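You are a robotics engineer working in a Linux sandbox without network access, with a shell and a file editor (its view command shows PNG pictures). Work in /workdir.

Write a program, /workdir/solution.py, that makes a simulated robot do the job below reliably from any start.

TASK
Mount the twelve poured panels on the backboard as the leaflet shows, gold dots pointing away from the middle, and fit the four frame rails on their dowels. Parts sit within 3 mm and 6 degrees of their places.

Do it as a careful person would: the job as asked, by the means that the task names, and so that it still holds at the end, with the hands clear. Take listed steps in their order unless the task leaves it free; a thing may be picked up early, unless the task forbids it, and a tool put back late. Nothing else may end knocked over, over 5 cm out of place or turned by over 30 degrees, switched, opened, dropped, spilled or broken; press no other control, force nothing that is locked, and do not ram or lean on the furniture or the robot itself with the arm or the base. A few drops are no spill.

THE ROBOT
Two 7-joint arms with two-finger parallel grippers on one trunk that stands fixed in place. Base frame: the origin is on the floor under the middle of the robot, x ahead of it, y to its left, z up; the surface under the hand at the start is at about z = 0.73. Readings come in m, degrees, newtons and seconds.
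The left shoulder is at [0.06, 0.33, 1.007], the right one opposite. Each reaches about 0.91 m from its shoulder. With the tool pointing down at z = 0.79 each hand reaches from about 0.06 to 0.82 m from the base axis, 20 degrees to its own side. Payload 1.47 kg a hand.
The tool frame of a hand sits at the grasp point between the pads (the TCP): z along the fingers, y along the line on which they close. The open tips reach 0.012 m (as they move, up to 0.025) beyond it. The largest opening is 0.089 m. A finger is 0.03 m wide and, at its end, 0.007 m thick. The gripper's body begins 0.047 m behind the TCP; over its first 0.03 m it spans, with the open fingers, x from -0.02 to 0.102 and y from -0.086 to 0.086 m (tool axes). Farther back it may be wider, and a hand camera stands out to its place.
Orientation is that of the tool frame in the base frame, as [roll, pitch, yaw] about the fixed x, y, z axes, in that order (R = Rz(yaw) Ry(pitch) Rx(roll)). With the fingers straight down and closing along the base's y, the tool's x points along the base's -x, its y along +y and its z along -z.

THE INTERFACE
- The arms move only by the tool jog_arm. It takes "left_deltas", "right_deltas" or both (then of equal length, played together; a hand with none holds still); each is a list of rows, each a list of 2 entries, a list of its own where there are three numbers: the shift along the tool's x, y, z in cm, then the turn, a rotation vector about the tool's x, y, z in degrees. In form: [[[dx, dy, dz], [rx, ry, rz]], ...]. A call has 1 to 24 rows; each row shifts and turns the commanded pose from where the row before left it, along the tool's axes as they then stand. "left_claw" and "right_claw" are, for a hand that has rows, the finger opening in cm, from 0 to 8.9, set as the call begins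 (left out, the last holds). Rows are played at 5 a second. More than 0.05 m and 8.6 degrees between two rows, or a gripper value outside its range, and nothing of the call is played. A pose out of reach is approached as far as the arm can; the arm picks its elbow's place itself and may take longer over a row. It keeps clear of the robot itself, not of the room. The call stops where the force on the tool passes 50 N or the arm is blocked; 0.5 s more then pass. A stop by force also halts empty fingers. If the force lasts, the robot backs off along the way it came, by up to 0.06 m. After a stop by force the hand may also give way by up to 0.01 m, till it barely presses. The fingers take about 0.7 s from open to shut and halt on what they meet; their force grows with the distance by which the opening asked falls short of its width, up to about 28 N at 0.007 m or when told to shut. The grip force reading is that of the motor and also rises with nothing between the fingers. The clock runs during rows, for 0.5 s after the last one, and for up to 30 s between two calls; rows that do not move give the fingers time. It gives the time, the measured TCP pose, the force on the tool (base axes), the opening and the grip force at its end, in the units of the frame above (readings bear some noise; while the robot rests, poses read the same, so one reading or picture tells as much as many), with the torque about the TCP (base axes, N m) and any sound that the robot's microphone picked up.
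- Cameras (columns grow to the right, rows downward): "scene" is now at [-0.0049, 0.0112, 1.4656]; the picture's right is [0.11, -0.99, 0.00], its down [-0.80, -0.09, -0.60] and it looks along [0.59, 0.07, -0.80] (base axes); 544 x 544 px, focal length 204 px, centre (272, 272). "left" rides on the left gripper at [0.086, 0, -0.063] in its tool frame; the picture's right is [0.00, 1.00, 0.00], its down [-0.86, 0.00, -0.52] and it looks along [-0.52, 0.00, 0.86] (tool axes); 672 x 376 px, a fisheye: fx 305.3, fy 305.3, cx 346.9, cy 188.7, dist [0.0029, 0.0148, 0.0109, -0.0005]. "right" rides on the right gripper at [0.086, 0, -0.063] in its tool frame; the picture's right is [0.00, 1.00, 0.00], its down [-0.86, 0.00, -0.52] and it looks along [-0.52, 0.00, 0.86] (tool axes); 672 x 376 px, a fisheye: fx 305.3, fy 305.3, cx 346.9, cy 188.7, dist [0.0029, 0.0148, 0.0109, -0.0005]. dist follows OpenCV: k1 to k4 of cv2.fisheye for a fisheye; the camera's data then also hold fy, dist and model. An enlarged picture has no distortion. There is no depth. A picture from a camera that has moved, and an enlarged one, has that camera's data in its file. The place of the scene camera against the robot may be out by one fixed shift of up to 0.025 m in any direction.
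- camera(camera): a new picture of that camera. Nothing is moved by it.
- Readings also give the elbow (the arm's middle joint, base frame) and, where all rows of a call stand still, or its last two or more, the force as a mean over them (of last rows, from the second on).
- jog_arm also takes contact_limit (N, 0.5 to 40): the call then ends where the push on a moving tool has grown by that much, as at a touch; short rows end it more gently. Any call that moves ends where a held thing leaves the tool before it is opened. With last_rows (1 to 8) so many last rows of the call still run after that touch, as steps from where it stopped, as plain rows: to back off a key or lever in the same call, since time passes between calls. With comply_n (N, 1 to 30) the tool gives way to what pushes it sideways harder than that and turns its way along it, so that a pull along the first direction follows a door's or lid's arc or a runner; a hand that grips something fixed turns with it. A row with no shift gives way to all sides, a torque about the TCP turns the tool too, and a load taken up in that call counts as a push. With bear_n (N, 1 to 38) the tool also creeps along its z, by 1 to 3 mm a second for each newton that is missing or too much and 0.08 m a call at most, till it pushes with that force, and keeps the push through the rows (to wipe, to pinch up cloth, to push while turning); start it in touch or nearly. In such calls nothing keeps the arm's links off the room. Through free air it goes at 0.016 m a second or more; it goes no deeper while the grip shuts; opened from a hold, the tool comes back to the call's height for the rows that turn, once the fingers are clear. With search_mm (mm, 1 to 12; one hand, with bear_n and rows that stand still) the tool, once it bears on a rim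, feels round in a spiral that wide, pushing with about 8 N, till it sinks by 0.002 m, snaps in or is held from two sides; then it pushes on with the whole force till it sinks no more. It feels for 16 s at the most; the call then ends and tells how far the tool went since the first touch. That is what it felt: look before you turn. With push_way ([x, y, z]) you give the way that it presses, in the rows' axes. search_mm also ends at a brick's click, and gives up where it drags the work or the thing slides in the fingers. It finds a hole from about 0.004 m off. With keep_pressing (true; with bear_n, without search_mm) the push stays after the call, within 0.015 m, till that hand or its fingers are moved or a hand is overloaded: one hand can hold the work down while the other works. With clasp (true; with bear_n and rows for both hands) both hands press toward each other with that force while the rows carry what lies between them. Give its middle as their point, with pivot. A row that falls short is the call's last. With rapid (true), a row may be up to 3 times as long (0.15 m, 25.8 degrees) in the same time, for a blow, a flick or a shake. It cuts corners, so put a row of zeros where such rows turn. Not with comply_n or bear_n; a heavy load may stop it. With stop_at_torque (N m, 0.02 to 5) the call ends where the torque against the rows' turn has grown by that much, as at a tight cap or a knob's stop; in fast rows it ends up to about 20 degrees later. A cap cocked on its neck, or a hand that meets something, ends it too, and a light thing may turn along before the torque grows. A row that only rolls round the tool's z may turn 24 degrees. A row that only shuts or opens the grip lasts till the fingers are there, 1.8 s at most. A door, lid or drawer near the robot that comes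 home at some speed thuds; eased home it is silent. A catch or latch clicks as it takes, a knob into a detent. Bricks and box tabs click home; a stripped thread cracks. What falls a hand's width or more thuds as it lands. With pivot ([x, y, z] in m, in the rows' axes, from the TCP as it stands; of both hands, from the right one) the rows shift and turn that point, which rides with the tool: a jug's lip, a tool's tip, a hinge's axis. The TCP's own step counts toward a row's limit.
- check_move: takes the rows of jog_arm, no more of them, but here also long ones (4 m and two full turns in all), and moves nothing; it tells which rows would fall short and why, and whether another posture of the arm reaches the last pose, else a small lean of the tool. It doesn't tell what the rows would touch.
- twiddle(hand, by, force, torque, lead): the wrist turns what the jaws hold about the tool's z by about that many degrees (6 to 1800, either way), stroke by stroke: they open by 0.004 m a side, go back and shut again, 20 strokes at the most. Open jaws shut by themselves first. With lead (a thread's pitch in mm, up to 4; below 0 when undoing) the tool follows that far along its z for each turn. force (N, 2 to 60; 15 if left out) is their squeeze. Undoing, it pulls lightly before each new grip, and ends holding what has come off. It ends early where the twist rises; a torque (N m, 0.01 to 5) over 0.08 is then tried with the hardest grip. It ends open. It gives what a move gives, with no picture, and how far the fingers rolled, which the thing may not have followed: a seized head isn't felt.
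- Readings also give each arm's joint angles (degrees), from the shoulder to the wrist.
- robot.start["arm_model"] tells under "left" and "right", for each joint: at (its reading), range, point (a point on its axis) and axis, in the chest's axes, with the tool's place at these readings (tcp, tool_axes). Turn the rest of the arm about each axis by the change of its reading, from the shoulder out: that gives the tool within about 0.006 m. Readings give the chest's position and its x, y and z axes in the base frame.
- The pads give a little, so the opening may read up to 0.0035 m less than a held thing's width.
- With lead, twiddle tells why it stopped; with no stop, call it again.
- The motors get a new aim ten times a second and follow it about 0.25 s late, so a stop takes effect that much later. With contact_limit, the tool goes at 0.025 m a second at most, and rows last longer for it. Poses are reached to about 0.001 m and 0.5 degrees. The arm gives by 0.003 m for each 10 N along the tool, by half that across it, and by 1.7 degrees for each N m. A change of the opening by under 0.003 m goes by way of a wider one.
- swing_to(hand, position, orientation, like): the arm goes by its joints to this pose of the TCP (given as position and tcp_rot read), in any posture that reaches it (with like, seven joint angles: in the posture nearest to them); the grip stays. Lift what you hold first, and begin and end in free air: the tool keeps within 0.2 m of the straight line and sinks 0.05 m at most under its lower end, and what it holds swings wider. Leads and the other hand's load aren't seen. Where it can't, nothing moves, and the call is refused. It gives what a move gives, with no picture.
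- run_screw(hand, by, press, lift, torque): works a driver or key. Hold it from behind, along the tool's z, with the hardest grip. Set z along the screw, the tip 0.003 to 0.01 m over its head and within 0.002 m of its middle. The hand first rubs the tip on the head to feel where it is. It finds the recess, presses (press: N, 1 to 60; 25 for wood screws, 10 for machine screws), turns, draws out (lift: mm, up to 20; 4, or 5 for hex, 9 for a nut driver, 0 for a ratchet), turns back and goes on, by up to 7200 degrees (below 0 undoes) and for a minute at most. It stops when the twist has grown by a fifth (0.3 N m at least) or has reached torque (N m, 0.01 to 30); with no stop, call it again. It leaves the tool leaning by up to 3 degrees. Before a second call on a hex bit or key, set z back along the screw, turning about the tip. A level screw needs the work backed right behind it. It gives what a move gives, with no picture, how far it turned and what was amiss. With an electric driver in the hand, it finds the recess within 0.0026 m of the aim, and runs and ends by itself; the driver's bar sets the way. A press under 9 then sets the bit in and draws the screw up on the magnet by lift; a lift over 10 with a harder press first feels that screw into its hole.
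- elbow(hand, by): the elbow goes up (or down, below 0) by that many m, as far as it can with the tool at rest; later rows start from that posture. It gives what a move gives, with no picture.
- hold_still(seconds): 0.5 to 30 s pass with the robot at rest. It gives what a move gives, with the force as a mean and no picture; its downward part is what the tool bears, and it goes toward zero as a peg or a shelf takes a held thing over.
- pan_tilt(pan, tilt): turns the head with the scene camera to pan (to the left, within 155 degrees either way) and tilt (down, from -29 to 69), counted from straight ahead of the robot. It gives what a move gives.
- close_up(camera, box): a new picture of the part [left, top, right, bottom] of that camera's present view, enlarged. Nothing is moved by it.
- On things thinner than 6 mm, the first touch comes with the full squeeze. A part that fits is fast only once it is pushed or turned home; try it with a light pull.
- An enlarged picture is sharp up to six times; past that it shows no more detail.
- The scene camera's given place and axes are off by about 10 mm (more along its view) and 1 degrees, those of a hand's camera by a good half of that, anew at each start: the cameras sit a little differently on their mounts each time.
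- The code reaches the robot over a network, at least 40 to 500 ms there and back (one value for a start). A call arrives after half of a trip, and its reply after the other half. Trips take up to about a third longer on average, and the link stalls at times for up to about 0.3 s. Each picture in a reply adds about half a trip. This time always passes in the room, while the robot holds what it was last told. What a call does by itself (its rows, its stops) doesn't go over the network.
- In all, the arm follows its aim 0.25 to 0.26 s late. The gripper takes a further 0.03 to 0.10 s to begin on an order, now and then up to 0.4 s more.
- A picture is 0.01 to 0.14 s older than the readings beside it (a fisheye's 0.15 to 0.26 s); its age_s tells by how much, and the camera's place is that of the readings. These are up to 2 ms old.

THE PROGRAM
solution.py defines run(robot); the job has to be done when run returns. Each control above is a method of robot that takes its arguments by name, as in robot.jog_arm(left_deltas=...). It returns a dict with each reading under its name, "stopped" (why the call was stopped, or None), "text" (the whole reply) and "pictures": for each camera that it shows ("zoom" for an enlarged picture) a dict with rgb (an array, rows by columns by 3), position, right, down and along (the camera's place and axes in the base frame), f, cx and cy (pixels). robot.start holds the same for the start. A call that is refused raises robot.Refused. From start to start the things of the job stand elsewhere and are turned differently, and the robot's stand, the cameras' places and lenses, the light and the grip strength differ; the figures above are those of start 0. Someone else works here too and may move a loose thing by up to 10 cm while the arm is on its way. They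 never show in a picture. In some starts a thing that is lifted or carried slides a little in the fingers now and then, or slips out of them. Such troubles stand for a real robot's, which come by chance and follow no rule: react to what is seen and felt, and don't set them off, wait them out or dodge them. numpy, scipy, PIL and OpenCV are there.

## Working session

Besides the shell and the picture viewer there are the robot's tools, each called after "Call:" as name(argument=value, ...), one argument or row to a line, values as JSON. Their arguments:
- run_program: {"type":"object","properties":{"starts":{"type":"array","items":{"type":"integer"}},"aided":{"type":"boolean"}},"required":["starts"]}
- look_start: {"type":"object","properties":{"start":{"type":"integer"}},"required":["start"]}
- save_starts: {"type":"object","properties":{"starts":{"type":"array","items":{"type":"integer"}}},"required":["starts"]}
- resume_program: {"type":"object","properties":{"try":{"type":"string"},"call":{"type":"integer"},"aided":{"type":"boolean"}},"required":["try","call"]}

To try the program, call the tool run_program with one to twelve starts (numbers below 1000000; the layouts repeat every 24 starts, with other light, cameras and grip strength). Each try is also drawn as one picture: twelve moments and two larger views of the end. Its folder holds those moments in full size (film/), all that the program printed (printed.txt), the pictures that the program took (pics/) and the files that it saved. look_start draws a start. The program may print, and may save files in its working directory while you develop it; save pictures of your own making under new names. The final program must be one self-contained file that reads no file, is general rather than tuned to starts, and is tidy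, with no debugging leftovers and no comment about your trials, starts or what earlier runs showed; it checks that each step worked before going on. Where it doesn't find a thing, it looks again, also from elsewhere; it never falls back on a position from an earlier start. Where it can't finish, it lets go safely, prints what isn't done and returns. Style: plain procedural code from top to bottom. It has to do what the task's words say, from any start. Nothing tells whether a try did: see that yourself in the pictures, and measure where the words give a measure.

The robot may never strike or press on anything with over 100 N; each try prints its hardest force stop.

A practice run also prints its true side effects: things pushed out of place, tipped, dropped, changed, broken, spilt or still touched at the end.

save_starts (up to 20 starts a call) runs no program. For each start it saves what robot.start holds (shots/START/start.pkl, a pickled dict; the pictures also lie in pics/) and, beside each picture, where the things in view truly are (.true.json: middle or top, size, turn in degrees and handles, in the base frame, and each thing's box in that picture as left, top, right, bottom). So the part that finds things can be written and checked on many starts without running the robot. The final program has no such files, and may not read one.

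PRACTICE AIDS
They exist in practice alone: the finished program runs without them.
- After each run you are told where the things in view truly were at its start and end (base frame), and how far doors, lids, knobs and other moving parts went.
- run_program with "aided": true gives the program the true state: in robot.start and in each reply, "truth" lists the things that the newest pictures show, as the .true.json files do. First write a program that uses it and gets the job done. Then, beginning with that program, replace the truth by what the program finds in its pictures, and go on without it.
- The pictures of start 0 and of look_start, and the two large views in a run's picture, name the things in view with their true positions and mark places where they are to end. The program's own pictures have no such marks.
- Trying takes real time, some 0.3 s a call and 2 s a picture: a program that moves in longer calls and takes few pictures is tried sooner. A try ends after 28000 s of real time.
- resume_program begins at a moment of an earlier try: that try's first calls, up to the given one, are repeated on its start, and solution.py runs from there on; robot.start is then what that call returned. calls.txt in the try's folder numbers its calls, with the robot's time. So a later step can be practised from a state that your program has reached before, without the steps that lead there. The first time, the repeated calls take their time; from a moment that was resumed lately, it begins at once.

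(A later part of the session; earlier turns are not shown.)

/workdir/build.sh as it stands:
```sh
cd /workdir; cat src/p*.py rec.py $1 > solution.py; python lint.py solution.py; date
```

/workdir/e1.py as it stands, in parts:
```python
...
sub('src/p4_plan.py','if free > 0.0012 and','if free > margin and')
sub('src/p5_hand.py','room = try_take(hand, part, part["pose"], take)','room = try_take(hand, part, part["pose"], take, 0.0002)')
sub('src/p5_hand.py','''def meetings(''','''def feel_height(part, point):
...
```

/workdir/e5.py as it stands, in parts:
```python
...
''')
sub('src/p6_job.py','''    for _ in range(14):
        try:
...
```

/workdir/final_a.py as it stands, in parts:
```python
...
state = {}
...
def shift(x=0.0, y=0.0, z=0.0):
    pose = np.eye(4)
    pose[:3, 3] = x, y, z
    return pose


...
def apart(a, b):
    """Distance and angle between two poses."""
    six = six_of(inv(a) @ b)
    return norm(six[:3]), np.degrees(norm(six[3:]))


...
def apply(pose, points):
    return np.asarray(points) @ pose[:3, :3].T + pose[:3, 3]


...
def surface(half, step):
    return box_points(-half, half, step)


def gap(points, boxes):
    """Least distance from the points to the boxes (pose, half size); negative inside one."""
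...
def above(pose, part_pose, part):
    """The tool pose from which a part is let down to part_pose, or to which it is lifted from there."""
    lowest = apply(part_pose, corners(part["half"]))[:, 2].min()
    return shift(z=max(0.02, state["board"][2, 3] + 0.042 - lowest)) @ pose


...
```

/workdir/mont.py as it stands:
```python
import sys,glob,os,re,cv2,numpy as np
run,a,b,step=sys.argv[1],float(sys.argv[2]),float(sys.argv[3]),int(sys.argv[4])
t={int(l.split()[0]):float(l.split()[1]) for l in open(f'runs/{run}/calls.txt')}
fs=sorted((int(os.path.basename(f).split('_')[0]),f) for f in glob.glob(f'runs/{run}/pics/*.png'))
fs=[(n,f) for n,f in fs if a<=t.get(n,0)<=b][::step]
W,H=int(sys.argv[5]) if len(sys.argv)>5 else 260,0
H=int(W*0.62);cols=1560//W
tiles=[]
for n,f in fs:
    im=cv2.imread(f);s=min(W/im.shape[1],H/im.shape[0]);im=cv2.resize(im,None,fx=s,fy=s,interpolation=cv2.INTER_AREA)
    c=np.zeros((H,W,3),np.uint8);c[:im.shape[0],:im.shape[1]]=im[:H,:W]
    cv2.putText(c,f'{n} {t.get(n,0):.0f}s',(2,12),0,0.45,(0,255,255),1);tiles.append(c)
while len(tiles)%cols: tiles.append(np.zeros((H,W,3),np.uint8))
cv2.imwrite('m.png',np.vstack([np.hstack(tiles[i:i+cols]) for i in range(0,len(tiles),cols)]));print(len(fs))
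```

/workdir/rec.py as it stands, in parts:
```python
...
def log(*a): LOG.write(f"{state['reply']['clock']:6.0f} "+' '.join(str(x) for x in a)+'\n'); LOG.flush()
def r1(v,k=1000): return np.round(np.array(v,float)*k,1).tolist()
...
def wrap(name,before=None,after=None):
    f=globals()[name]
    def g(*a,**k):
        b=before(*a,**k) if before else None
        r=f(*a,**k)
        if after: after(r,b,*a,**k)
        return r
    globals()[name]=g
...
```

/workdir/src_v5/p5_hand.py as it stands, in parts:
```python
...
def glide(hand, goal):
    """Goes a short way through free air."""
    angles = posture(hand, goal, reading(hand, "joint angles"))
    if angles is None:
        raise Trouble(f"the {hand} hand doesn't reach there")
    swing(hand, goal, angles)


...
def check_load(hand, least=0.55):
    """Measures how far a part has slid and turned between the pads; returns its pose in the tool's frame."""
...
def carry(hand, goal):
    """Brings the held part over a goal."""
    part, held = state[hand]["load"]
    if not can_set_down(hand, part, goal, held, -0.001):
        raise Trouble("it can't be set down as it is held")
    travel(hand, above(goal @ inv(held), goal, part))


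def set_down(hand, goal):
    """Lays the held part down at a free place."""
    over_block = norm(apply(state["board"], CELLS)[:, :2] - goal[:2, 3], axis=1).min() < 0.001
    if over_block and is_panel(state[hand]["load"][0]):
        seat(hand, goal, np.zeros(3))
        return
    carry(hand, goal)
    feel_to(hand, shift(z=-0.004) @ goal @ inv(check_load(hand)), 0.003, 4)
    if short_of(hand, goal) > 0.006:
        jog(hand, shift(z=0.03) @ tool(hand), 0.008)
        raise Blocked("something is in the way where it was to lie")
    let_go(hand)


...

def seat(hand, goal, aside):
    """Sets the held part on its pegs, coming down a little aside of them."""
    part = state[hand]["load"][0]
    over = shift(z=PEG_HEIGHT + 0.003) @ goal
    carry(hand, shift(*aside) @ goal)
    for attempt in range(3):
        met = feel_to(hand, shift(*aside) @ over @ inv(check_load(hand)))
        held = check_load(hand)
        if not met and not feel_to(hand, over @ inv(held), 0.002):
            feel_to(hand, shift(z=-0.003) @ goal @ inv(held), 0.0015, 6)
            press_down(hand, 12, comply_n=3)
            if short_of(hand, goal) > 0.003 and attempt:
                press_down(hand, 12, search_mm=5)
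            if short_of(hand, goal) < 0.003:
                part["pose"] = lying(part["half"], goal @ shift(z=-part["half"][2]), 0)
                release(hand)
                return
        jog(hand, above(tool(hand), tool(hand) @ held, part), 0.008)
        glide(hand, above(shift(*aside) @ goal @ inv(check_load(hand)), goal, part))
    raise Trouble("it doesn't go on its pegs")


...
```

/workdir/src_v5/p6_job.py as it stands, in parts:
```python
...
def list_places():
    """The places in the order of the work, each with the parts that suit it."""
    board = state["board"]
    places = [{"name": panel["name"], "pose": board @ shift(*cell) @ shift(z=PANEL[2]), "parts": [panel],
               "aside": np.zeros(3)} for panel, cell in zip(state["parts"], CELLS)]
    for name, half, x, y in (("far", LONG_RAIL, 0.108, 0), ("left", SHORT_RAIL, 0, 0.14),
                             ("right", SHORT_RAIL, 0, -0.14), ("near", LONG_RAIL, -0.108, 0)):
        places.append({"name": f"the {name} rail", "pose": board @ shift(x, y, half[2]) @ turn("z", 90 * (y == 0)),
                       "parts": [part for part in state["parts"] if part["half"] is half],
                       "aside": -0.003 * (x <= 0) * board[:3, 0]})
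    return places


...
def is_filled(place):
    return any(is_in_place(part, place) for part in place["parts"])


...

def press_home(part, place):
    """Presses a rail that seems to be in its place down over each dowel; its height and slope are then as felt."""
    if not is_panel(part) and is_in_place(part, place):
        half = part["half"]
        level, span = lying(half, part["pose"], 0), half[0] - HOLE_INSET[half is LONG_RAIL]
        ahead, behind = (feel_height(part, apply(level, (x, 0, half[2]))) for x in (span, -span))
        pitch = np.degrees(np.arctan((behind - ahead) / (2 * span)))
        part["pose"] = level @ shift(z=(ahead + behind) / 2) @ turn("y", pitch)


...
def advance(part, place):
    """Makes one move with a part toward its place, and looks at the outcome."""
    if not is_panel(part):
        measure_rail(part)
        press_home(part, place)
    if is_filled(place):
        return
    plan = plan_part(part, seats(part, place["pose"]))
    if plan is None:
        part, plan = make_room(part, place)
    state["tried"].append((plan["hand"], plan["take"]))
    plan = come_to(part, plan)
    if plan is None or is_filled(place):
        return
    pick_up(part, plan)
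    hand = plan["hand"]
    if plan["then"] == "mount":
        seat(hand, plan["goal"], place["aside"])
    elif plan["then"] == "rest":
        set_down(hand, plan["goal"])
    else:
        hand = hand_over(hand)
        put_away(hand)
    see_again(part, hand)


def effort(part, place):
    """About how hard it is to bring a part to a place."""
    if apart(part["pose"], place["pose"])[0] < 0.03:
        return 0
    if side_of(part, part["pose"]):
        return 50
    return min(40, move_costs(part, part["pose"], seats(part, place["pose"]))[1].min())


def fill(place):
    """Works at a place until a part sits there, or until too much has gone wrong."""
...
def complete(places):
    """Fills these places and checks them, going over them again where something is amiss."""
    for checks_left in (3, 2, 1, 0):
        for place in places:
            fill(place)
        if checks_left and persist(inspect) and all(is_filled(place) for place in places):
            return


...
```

View /workdir/m.png

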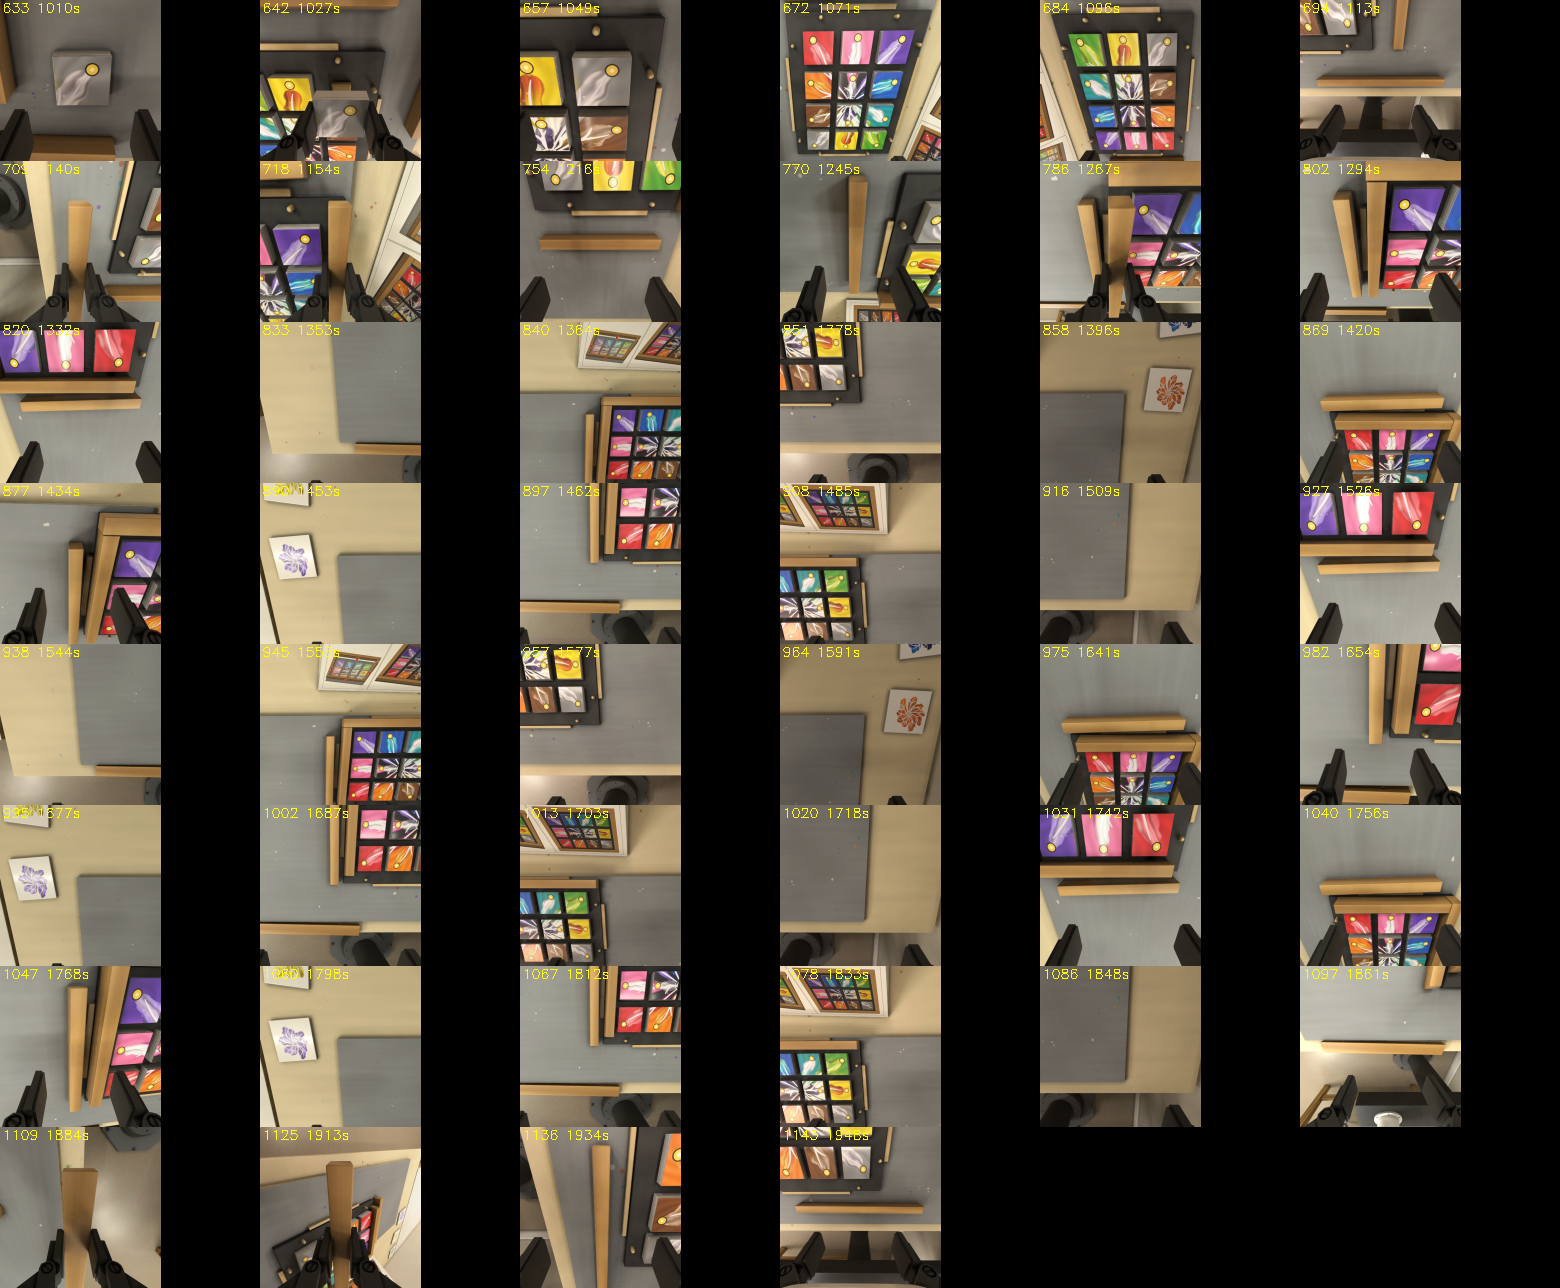

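```bash
cd /workdir && sed -i 's/H=int(W\*0.62)/H=W/' mont.py && python mont.py 024_start185 1950 2520 1 173
```

```text
79
```

View /workdir/m.png

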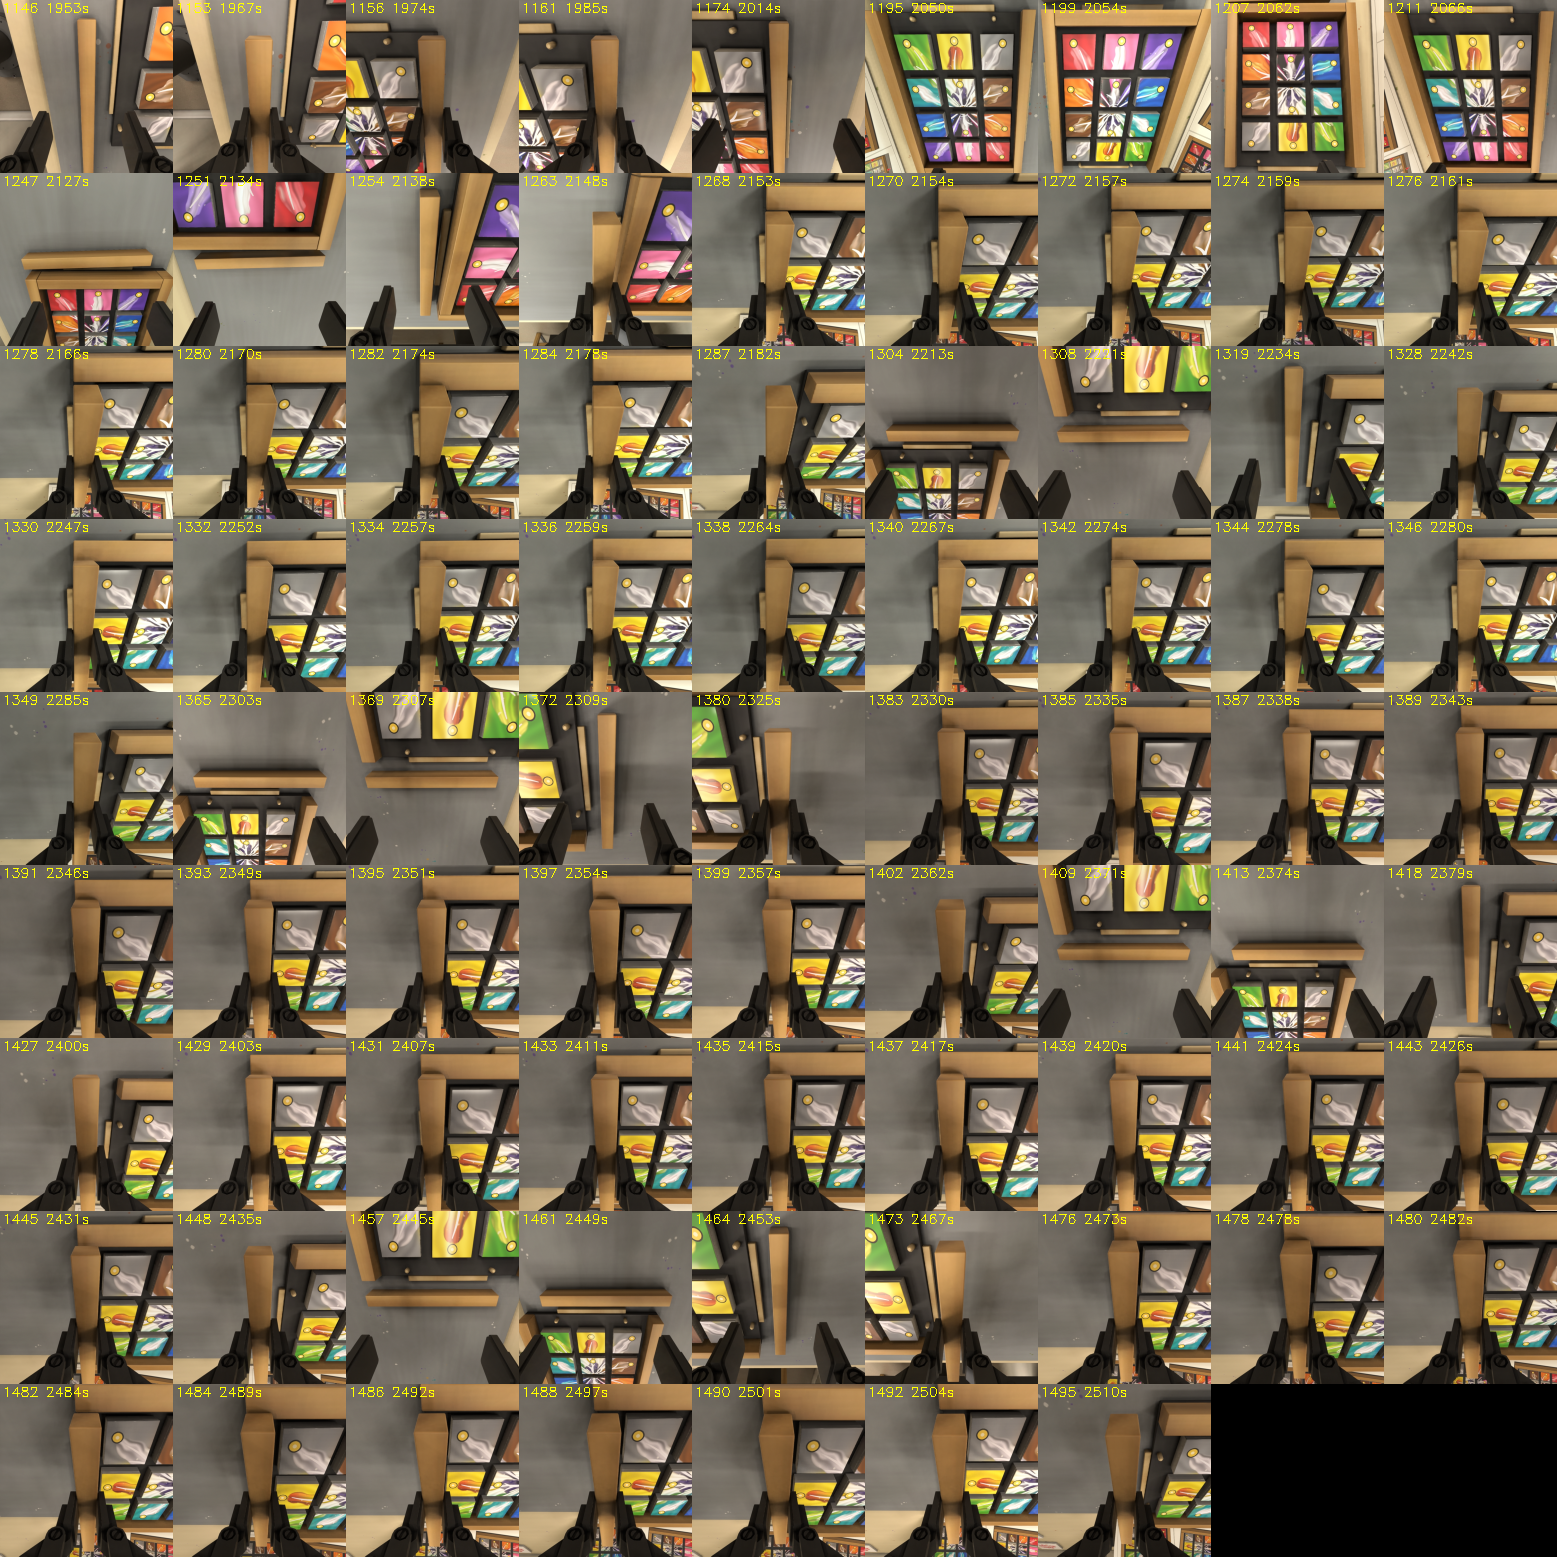

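```bash
cd /workdir && grep -n -A22 "^def finger_points" src/*.py | cut -d- -f3- ; grep -n -A14 "^def room_for_hand" src/*.py | cut -d- -f3-; grep -n -A12 "^def gap" src/*.py | cut -d- -f3-;  grep -n -A14 "^def set_fingers" src/*.py | cut -d- -f3-; grep -n -A22 "^def jog" src/*.py | cut -d- -f3-; grep -n -A12 "^def obstacles" src/*.py | cut -d- -f3-; grep -n -A6 "^def tip_reach" src/*.py | cut -d- -f3-;  grep -n -B1 -A8 "^BODY_POINTS" src/*.py | cut -d- -f3-
```

```text
src/p1_geo.py:163:def finger_points(opening):
    key = ("fingers", round(opening, 3))
    if key not in state:
        inner, tip = opening / 2, tip_reach(opening)
        finger = np.vstack([
            box_points((-FINGER_HALF_WIDTH, inner, tip - 0.02), (FINGER_HALF_WIDTH, inner + 0.007, tip), 0.004),
            box_points((-FINGER_HALF_WIDTH, inner, tip - 0.04), (FINGER_HALF_WIDTH, inner + 0.012, tip - 0.02), 0.01),
            box_points((-0.012, inner, -0.047), (0.012, inner + 0.042, tip - 0.045), 0.012)])
        state[key] = np.vstack([finger, finger * (1, -1, 1)])
    return state[key]


BODY_POINTS = np.vstack([box_points((-0.02, -0.05, -0.077), (0.02, 0.05, -0.047), 0.02),
                         box_points((0.04, -0.03, -0.12), (0.104, 0.03, -0.047), 0.02),
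                         box_points((-0.042, -0.056, -0.16), (0.042, 0.056, -0.07), 0.03),
                         box_points((-0.055, -0.055, -0.3), (0.055, 0.055, -0.16), 0.04)])


def parked(hand):
    """Where a hand waits, ahead of its shoulder."""
    return shift(*state[hand]["shoulder"] + (0.25, 0, -0.03)) @ turn("z", 90 * OUTWARD[hand]) @ DOWN


src/p1_geo.py:227:def room_for_hand(pose, opening, boxes):
    """The fingers' clearance at a pose; the hand's body has to keep 6 mm more."""
    return min(gap(apply(pose, finger_points(opening)), boxes), gap(apply(pose, BODY_POINTS), boxes) - 0.006)


def leg(hand, start, goal, start_angles=None):
    """Tool poses with their postures along a straight line, turning as the joints allow; or None."""
    first = posture(hand, start) if start_angles is None else start_angles
    last = posture(hand, goal)
    if first is None or last is None:
        return None
    count = int(max(apart(start, goal)[0] / 0.04, np.abs(last - first).max() / 15)) + 1
    steps = []
    for share in np.arange(1, count) / count:
        like = first + share * (last - first)
src/p1_geo.py:70:def gap(points, boxes):
    """Least distance from the points to the boxes (pose, half size); negative inside one."""
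    middle = (points.min(0) + points.max(0)) / 2
    radius = norm(points - middle, axis=1).max()
    least = 0.05
    for pose, half in boxes:
        if (np.abs((middle - pose[:3, 3]) @ pose[:3, :3]) - half).max() - radius < least:
            out = np.abs((points - pose[:3, 3]) @ pose[:3, :3]) - half
            least = min(least, (norm(np.maximum(out, 0), axis=1) + np.minimum(out.max(1), 0)).min())
    return least


DOWN = turn("y", 180)
src/p2_move.py:49:def set_fingers(hand, opening):
    """Opens or shuts the fingers with the tool at rest; returns the opening that they come to."""
    call("jog_arm", **{f"{hand}_deltas": [[[0, 0, 0], [0, 0, 0]]] * 6, f"{hand}_claw": 100 * min(opening, OPEN)})
    return float(reading(hand, "width"))


def swing(hand, pose, angles):
    try:
        stopped = call("swing_to", hand=hand, position=pose[:3, 3].tolist(), like=angles.tolist(),
                       orientation=Rotation.from_matrix(pose[:3, :3]).as_euler("xyz", degrees=True).tolist())["stopped"]
    except Refusal:
        stopped = jog(hand, pose)
    if stopped:
        raise Trouble(f"the {hand} hand was stopped: {stopped}")
    if apart(tool(hand), pose)[0] > 0.01:
src/p2_move.py:28:def jog(hand, goal, step=0.02, opening=None, **options):
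    """Moves the tool straight to a pose; returns why the move was stopped, or None."""
    start = tool(hand)
    distance, angle = apart(start, goal)
    count = int(max(distance / step, angle / 5)) + 1
    spin = six_of(inv(start) @ goal)[3:] / count
    rows = []
    for k in range(count):
        axes = (start @ twist(np.r_[0, 0, 0, k * spin]))[:3, :3]
        rows.append([(100 * (goal - start)[:3, 3] @ axes / count).tolist(), np.degrees(spin).tolist()])
    if "contact_limit" not in options:
        rows.append([[0, 0, 0], [0, 0, 0]])
    if opening is not None:
        options[f"{hand}_claw"] = 100 * min(opening, OPEN)
    for first in range(0, len(rows), 24):
        stopped = call("jog_arm", **{f"{hand}_deltas": rows[first:first + 24]}, **options)["stopped"]
        if stopped:
            return stopped
    return None


def set_fingers(hand, opening):
    """Opens or shuts the fingers with the tool at rest; returns the opening that they come to."""
src/p1_geo.py:215:def obstacles(hand, but=None):
    """All that is known to be in a hand's way, as boxes; the other hand counts as parked unless it holds a part."""
    other = other_hand(hand)
    if state[other]["load"]:
        part, held = state[other]["load"]
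        beside = [(tool(other) @ shift(0.025, 0, -0.14), np.array([0.08, 0.06, 0.16])),
                  (tool(other) @ held, part["half"])]
    else:
        beside = [(shift(*parked(other)[:3, 3] + (-0.1, 0, 0.16)), np.array([0.18, 0.12, 0.2]))]
    return list(state["furniture"].values()) + state["pegs"] + state["felt"] + part_boxes(but) + beside


def room_for_hand(pose, opening, boxes):
src/p1_geo.py:158:def tip_reach(opening):
    """How far the fingertips stand beyond the TCP at this opening."""
    return np.sqrt(0.055 ** 2 - (opening / 2 - 0.009) ** 2) - 0.030


def finger_points(opening):
    key = ("fingers", round(opening, 3))

0.05, -0.077), (0.02, 0.05, -0.047), 0.02),
                         box_points((0.04, -0.03, -0.12), (0.104, 0.03, -0.047), 0.02),
                         box_points((-0.042, -0.056, -0.16), (0.042, 0.056, -0.07), 0.03),
                         box_points((-0.055, -0.055, -0.3), (0.055, 0.055, -0.16), 0.04)])


def parked(hand):
    """Where a hand waits, ahead of its shoulder."""
    return shift(*state[hand]["shoulder"] + (0.25, 0, -0.03)) @ turn("z", 90 * OUTWARD[hand]) @ DOWN
```

```bash
cd /workdir && for f in $(grep -l "a finger met" runs/01[6-9]*/log.txt runs/02*/log.txt); do echo == $f; grep -B4 "a finger met" $f | grep -E "PLAN|see|jog_arm|TROUBLE" | sed 's/\.0\b//g; s/, /,/g; s/  */ /g; s/stopped.*F \[/F [/' | cut -c1-200; done | head -90
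```

```text
== runs/016_start73/log.txt
 1209 PLAN panel 4 of row 3 [524.9,-132.7,748.9,0.1,0,-29.5] right cost 0 lean -0 off [0,-0,17.6] roll 0 open 0.064 mount slant 0 0s
 1216 see 112 [0.6,-0.3,0.6,-0.1,0.1,-0.1] [0.8,0.9]
 1222 jog_arm {'contact_limit': 5} F [-0.6,-0.3,0.9] z 0.7772 
 1224 TROUBLE panel 4 of row 3: a finger met something on the way down ['advance','pick_up'] pic 112 None
== runs/016_start82/log.txt
 1542 PLAN short rail [651.6,192.7,749.4,17.1,119.3,118.1] left cost 0.6 lean -0 off [-25,0,19.8] roll 0 open 0.038 turn over [-100,0.1,110,90,0.1,0.1] 0s
 1548 see 141 [0.1,-0.7,-0,-0.2,0.1,0.5] [1,0.9]
 1554 jog_arm {'contact_limit': 5} F [0,0.4,0.8] z 0.7729 
 1556 TROUBLE the left rail: a finger met something on the way down ['advance','pick_up'] pic 141 None
 1703 PLAN short rail [651.7,192.7,749.4,17.1,119.6,117.9] left cost 0.6 lean -0 off [-25,0,19.8] roll 0 open 0.038 turn over [-100,0.1,110,0.2,-127.2,-127.2] 0s
 1709 see 159 [0.3,-0.6,0.1,-0.2,0.1,0.5] [1,0.9]
 1716 jog_arm {'contact_limit': 5} F [-0.3,0.1,0.3] z 0.7728 
 1718 TROUBLE the right rail: a finger met something on the way down ['advance','pick_up'] pic 159 None
== runs/018_start137/log.txt
 1448 PLAN short rail [626.5,272.8,753.6,-0.5,-0,1.5] left cost 3.4 lean -10 off [26.7,-0,31.2] roll 0 open 0.024 mount slant 0 3s
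 1458 see 114 [-0.2,0.1,-0.1,0.1,0.4,0.1] [1,0.9]
 1466 jog_arm {'contact_limit': 5} F [0.1,-0.4,-0.9] z 0.796 
 1468 TROUBLE the right rail: a finger met something on the way down ['advance','pick_up'] pic 114 None
== runs/018_start140/log.txt
 1227 PLAN short rail [650.7,-425.3,739.5,89.8,1.9,1.6] right cost 0.3 lean -0 off [25,-0,19.8] roll 0 open 0.042 turn over [-100,-49.7,110,0,-127.3,-127.3] 0s
 1234 see 101 [-0.6,-0.6,0.2,0.1,0,0.4] [0.9,0.9]
 1242 jog_arm {'contact_limit': 5} F [0.1,1.1,1.3] z 0.762 
 1245 TROUBLE the right rail: a finger met something on the way down ['advance','pick_up'] pic 101 None
 1460 PLAN short rail [570.1,-131.8,755.8,0.3,0.5,180] right cost 1.8 lean -0 off [25,-0,29] roll 0 open 0.032 mount slant 0 0s
 1467 see 120 [-0.9,0.2,-0.5,-0.2,-0.1,0] [1,0.9]
 1474 jog_arm {'contact_limit': 5} F [-0.5,-0.3,0.9] z 0.7938 
 1477 TROUBLE the right rail: a finger met something on the way down ['advance','pick_up'] pic 120 None
== runs/021_start149/log.txt
 841 see 102 [3.1,-12.6,-12.7,-40.6,-7.9,-2.8] [0.8,0.5]
 841 PLAN panel 3 of row 1 [776.5,-346.5,741.5,-14.4,-10.3,81.9] right cost 1 lean -0 off [-0,-7,17.6] roll 0 open 0.064 mount slant 0 1s
 846 see 103 [1.2,-0.4,-0.4,-6.4,-4.4,-4.3] [0.8,0.6]
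 852 jog_arm {'contact_limit': 5} F [-0.1,0.8,0.5] z 0.768 
 854 TROUBLE panel 3 of row 1: a finger met something on the way down ['advance','pick_up'] pic 103 None
 3069 see 404 [0.1,7.8,0.9,-4.6,0.9,-0.6] [0.7,0.6]
 3069 PLAN panel 2 of row 3 [581,39.5,760.8,-4.6,0.9,-0.5] right cost 0.5 lean -0 off [-0,-0,17.6] roll 0 open 0.060 mount slant 0 0s
 3078 see 405 [0.8,-3.4,-0.7,1.4,-0.4,0.7] [0.8,0.6]
 3084 jog_arm {'contact_limit': 5} F [-0.1,0.4,1.5] z 0.7812 
 3087 TROUBLE panel 2 of row 3: a finger met something on the way down ['advance','pick_up'] pic 405 None
 3501 see 451 [0.7,4.3,1.1,3.8,0.6,-0.1] [0.8,0.6]
 3501 PLAN panel 2 of row 3 [581.6,36,761,3.8,0.6,-0] right cost 0.6 lean -0 off [-0,-0,17.6] roll 0 open 0.056 mount slant 0 1s
 3520 see 452 [0.5,-1.5,-0.4,-5.6,-0,0.3] [0.8,0.6]
 3526 jog_arm {'contact_limit': 5} F [0,-0.2,-0.3] z 0.7812 
 3529 TROUBLE panel 2 of row 3: a finger met something on the way down ['advance','pick_up'] pic 452 None
 16350 PLAN panel 3 of row 1 [557,-204.6,749.9,-0,0,-1.9] right cost 0.4 lean -10 off [-1.3,0,19.9] roll 0 open 0.064 mount slant 0 0s
 16359 see 2094 [-0.5,1.8,0.1,0.1,-0,0.1] [0.8,0.4]
 16364 jog_arm {'contact_limit': 5} F [-0.1,-0.6,-0.1] z 0.7797 
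 16367 TROUBLE panel 3 of row 1: a finger met something on the way down ['advance','pick_up'] pic 2094 None
 16610 see 2123 [0.5,-0.5,-0.2,-6.6,-0,-0.5] [0.8,0.5]
 16610 PLAN panel 3 of row 1 [551.8,-235.2,749.9,0,-0,-179.9] right cost 0.4 lean -10 off [-1.3,0,19.9] roll 0 open 0.064 mount slant 0 0s
 16618 see 2124 [-0.8,-0.9,-0.4,0,0.2,0.2] [0.8,0.4]
 16624 jog_arm {'contact_limit': 5} F [-0.8,0.7,0] z 0.7793 
 16626 TROUBLE panel 3 of row 1: a finger met something on the way down ['advance','pick_up'] pic 2124 None
 18777 PLAN panel 4 of row 2 [580,-84.6,764.6,0.9,2.2,0.3] right cost 1.7 lean -10 off [-1.3,0,25.9] roll 0 open 0.064 rest [-144.7,-234.9,-2,-0,0,180] 21s
 18810 see 2438 [1.8,-1,-4.6,-0.9,-2.1,-0.4] [0.9,0.5]
 18816 jog_arm {'contact_limit': 5} F [-0.1,-0.9,1.2] z 0.7896 
 18818 TROUBLE panel 4 of row 2: a finger met something on the way down ['advance','pick_up'] pic 2438 None
 22543 PLAN panel 4 of row 2 [571.9,-97.8,768.7,-5.8,5.8,90] NONE 118s
 22587 see 2835 [-6.4,0.1,7.9,1.2,4.4,1.1] [0.8,0.5]
 22593 jog_arm {'contact_limit': 5} F [-0.5,0.4,2.1] z 0.7903 
 22596 TROUBLE panel 4 of row 2: a finger met something on the way down ['advance','pick_up'] pic 2835 None
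== runs/021_start161/log.txt
 1319 PLAN short rail [626.9,272.7,754.5,-0.6,-0,1.5] left cost 3.6 lean -0 off [25,-0,29] roll 8 open 0.028 mount slant 0 3s
 1327 see 112 [-0.6,-0.6,-0.4,-1.1,-0.2,-0] [0.9,0.8]
 1334 jog_arm {'contact_limit': 5} F [-0.8,0.2,0.1] z 0.7911 
 1336 TROUBLE the right rail: a finger met something on the way down ['advance','pick_up'] pic 112 None
== runs/021_start164/log.txt
 1299 PLAN short rail [650.4,-425.2,739.5,89.8,1.7,1.6] right cost 0.3 lean -0 off [25,-0,19.8] roll 0 open 0.042 turn over [-99.9,-49.9,110,90,0.1,0.1] 0s
 1306 see 112 [-0.1,-0.9,-0,-0,0,0.2] [0.9,0.9]
 1313 jog_arm {'contact_limit': 5} F [0.6,0.5,1] z 0.7616 
 1315 TROUBLE the right rail: a finger met something on the way down ['advance','pick_up'] pic 112 None
== runs/021_start166/log.txt
 1425 PLAN short rail [805.9,418,739.4,72.7,64.1,63.7] left cost 2.7 lean -0 off [-25,0,19.8] roll 8 open 0.044 turn over [-99.9,-49.9,110,90,0.1,0.1] 0s
 1432 see 119 [0.9,-0.9,0.3,-1.7,0.1,-0.3] [0.8,0.8]
 1439 jog_arm {'contact_limit': 5} F [0.6,-0.3,1.3] z 0.7624 
 1442 TROUBLE the right rail: a finger met something on the way down ['advance','pick_up'] pic 119 None
 1576 PLAN short rail [806,418.3,738.5,72.9,64.2,63.6] left cost 3.8 lean -10 off [-51.7,0,27] roll 8 open 0.044 turn over [-99.9,-49.9,110,90,0.1,0.1] 0s
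 1582 see 136 [0.8,-0.5,0.5,-2.3,0,-0.1] [1,0.9]
 1590 jog_arm {'contact_limit': 5} F [0,-0.4,1.3] z 0.7711 
 1593 TROUBLE the right rail: a finger met something on the way down ['advance','pick_up'] pic 136 None
```

```bash
cd /workdir && cat > patch7.py <<'E'
def sub(f,a,b):
    s=open(f).read(); assert s.count(a)==1,(f,a,s.count(a)); open(f,'w').write(s.replace(a,b))
H,J='src/p5_hand.py','src/p6_job.py'
sub(H,'seat(hand, goal, np.zeros(3))','seat(hand, goal, np.zeros((3, 3)))')
sub(H,'''def seat(hand, goal, aside):
    """Sets the held part on its pegs, coming down a little aside of them."""''','''def seat(hand, goal, asides):
    """Sets the held part on its pegs; at each attempt it comes down aside of them by the next of these shifts."""''')
sub(H,'''    carry(hand, shift(*aside) @ goal)
    for attempt in range(3):
''','''    carry(hand, shift(*asides[0]) @ goal)
    for attempt, aside in enumerate(asides):
''')
sub(H,'''        glide(hand, above(shift(*aside) @ goal @ inv(check_load(hand)), goal, part))
''','''        glide(hand, above(shift(*asides[(attempt + 1) % len(asides)]) @ goal @ inv(check_load(hand)), goal, part))
''')
sub(J,'''    """The places in the order of the work, each with the parts that suit it."""''','''    """The places in the order of the work, each with the parts that suit it and the places that it waits for.

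    The near rail waits for the short ones, which would have next to no play between two long ones.
    """''')
sub(J,'''"aside": np.zeros(3)} for''','''"after": []} for''')
sub(J,'''"aside": -0.003 * (x <= 0) * board[:3, 0]})''','''"after": places[-2:] if name == "near" else []})''')
sub(J,'''def press_home(part, place):''','''def leeways(place):
    """Shifts, one for each attempt, by which a part comes down clear of the rails that it is to butt against."""
    outline = apply(place["pose"], surface(place["parts"][0]["half"], 0.01))
    mounted = [(other["pose"], other["parts"][0]["half"]) for other in state["places"] if is_filled(other)]
    ahead = state["board"][:3, 0]
    for aside in np.outer((0, -0.003, 0.003), ahead):
        if gap(outline + aside, mounted) > 0.002:
            return [aside] * 3
    return np.outer((0, -0.001, 0.001), ahead)


def press_home(part, place):''')
sub(J,'''seat(hand, plan["goal"], place["aside"])''','''seat(hand, plan["goal"], leeways(place))''')
sub(J,'''    """About how hard it is to bring a part to a place."""
    if apart(part["pose"], place["pose"])[0] < 0.03:
        return 0
''','''    """About how hard it is to bring a part to a place; below 0 for one so close that another would hem it in."""
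    if gap(apply(place["pose"], surface(part["half"], 0.01)), [(part["pose"], part["half"])]) < 0.022:
        return apart(part["pose"], place["pose"])[0] - 1
''')
sub(J,'''        for place in places:
            fill(place)
''','''        for place in places:
            if not checks_left or all(is_filled(other) for other in place["after"]):
                fill(place)
''')
E
python patch7.py && diff -r src src_v5 | grep -c '^[<>]'; awk 'length>120' src/*.py
cat > order.py <<'E'


_list_places=list_places
def list_places():
    p=_list_places()
    b=state['board'][:3,3]
    if not (b[0]>0.62 and b[1]>0.075):
        p[15]['after']=[]; p[12:]=[p[12],p[15],p[13],p[14]]; log('FORCED ORDER')
    return p
wrap('leeways',None,lambda r,b,place:place['name'].startswith('the') and log('  leeway',place['name'],r1(np.array(r)[:,0])))
E
sed -i 's/T0>3900/T0>2700/' rec.py; sh build.sh order.py | grep -v "unused local"; free -m | head -2; nproc
```

```text
43
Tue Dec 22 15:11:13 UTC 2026
               total        used        free      shared  buff/cache   available
Mem:            3984         382        3521          13         319        3601
2
```

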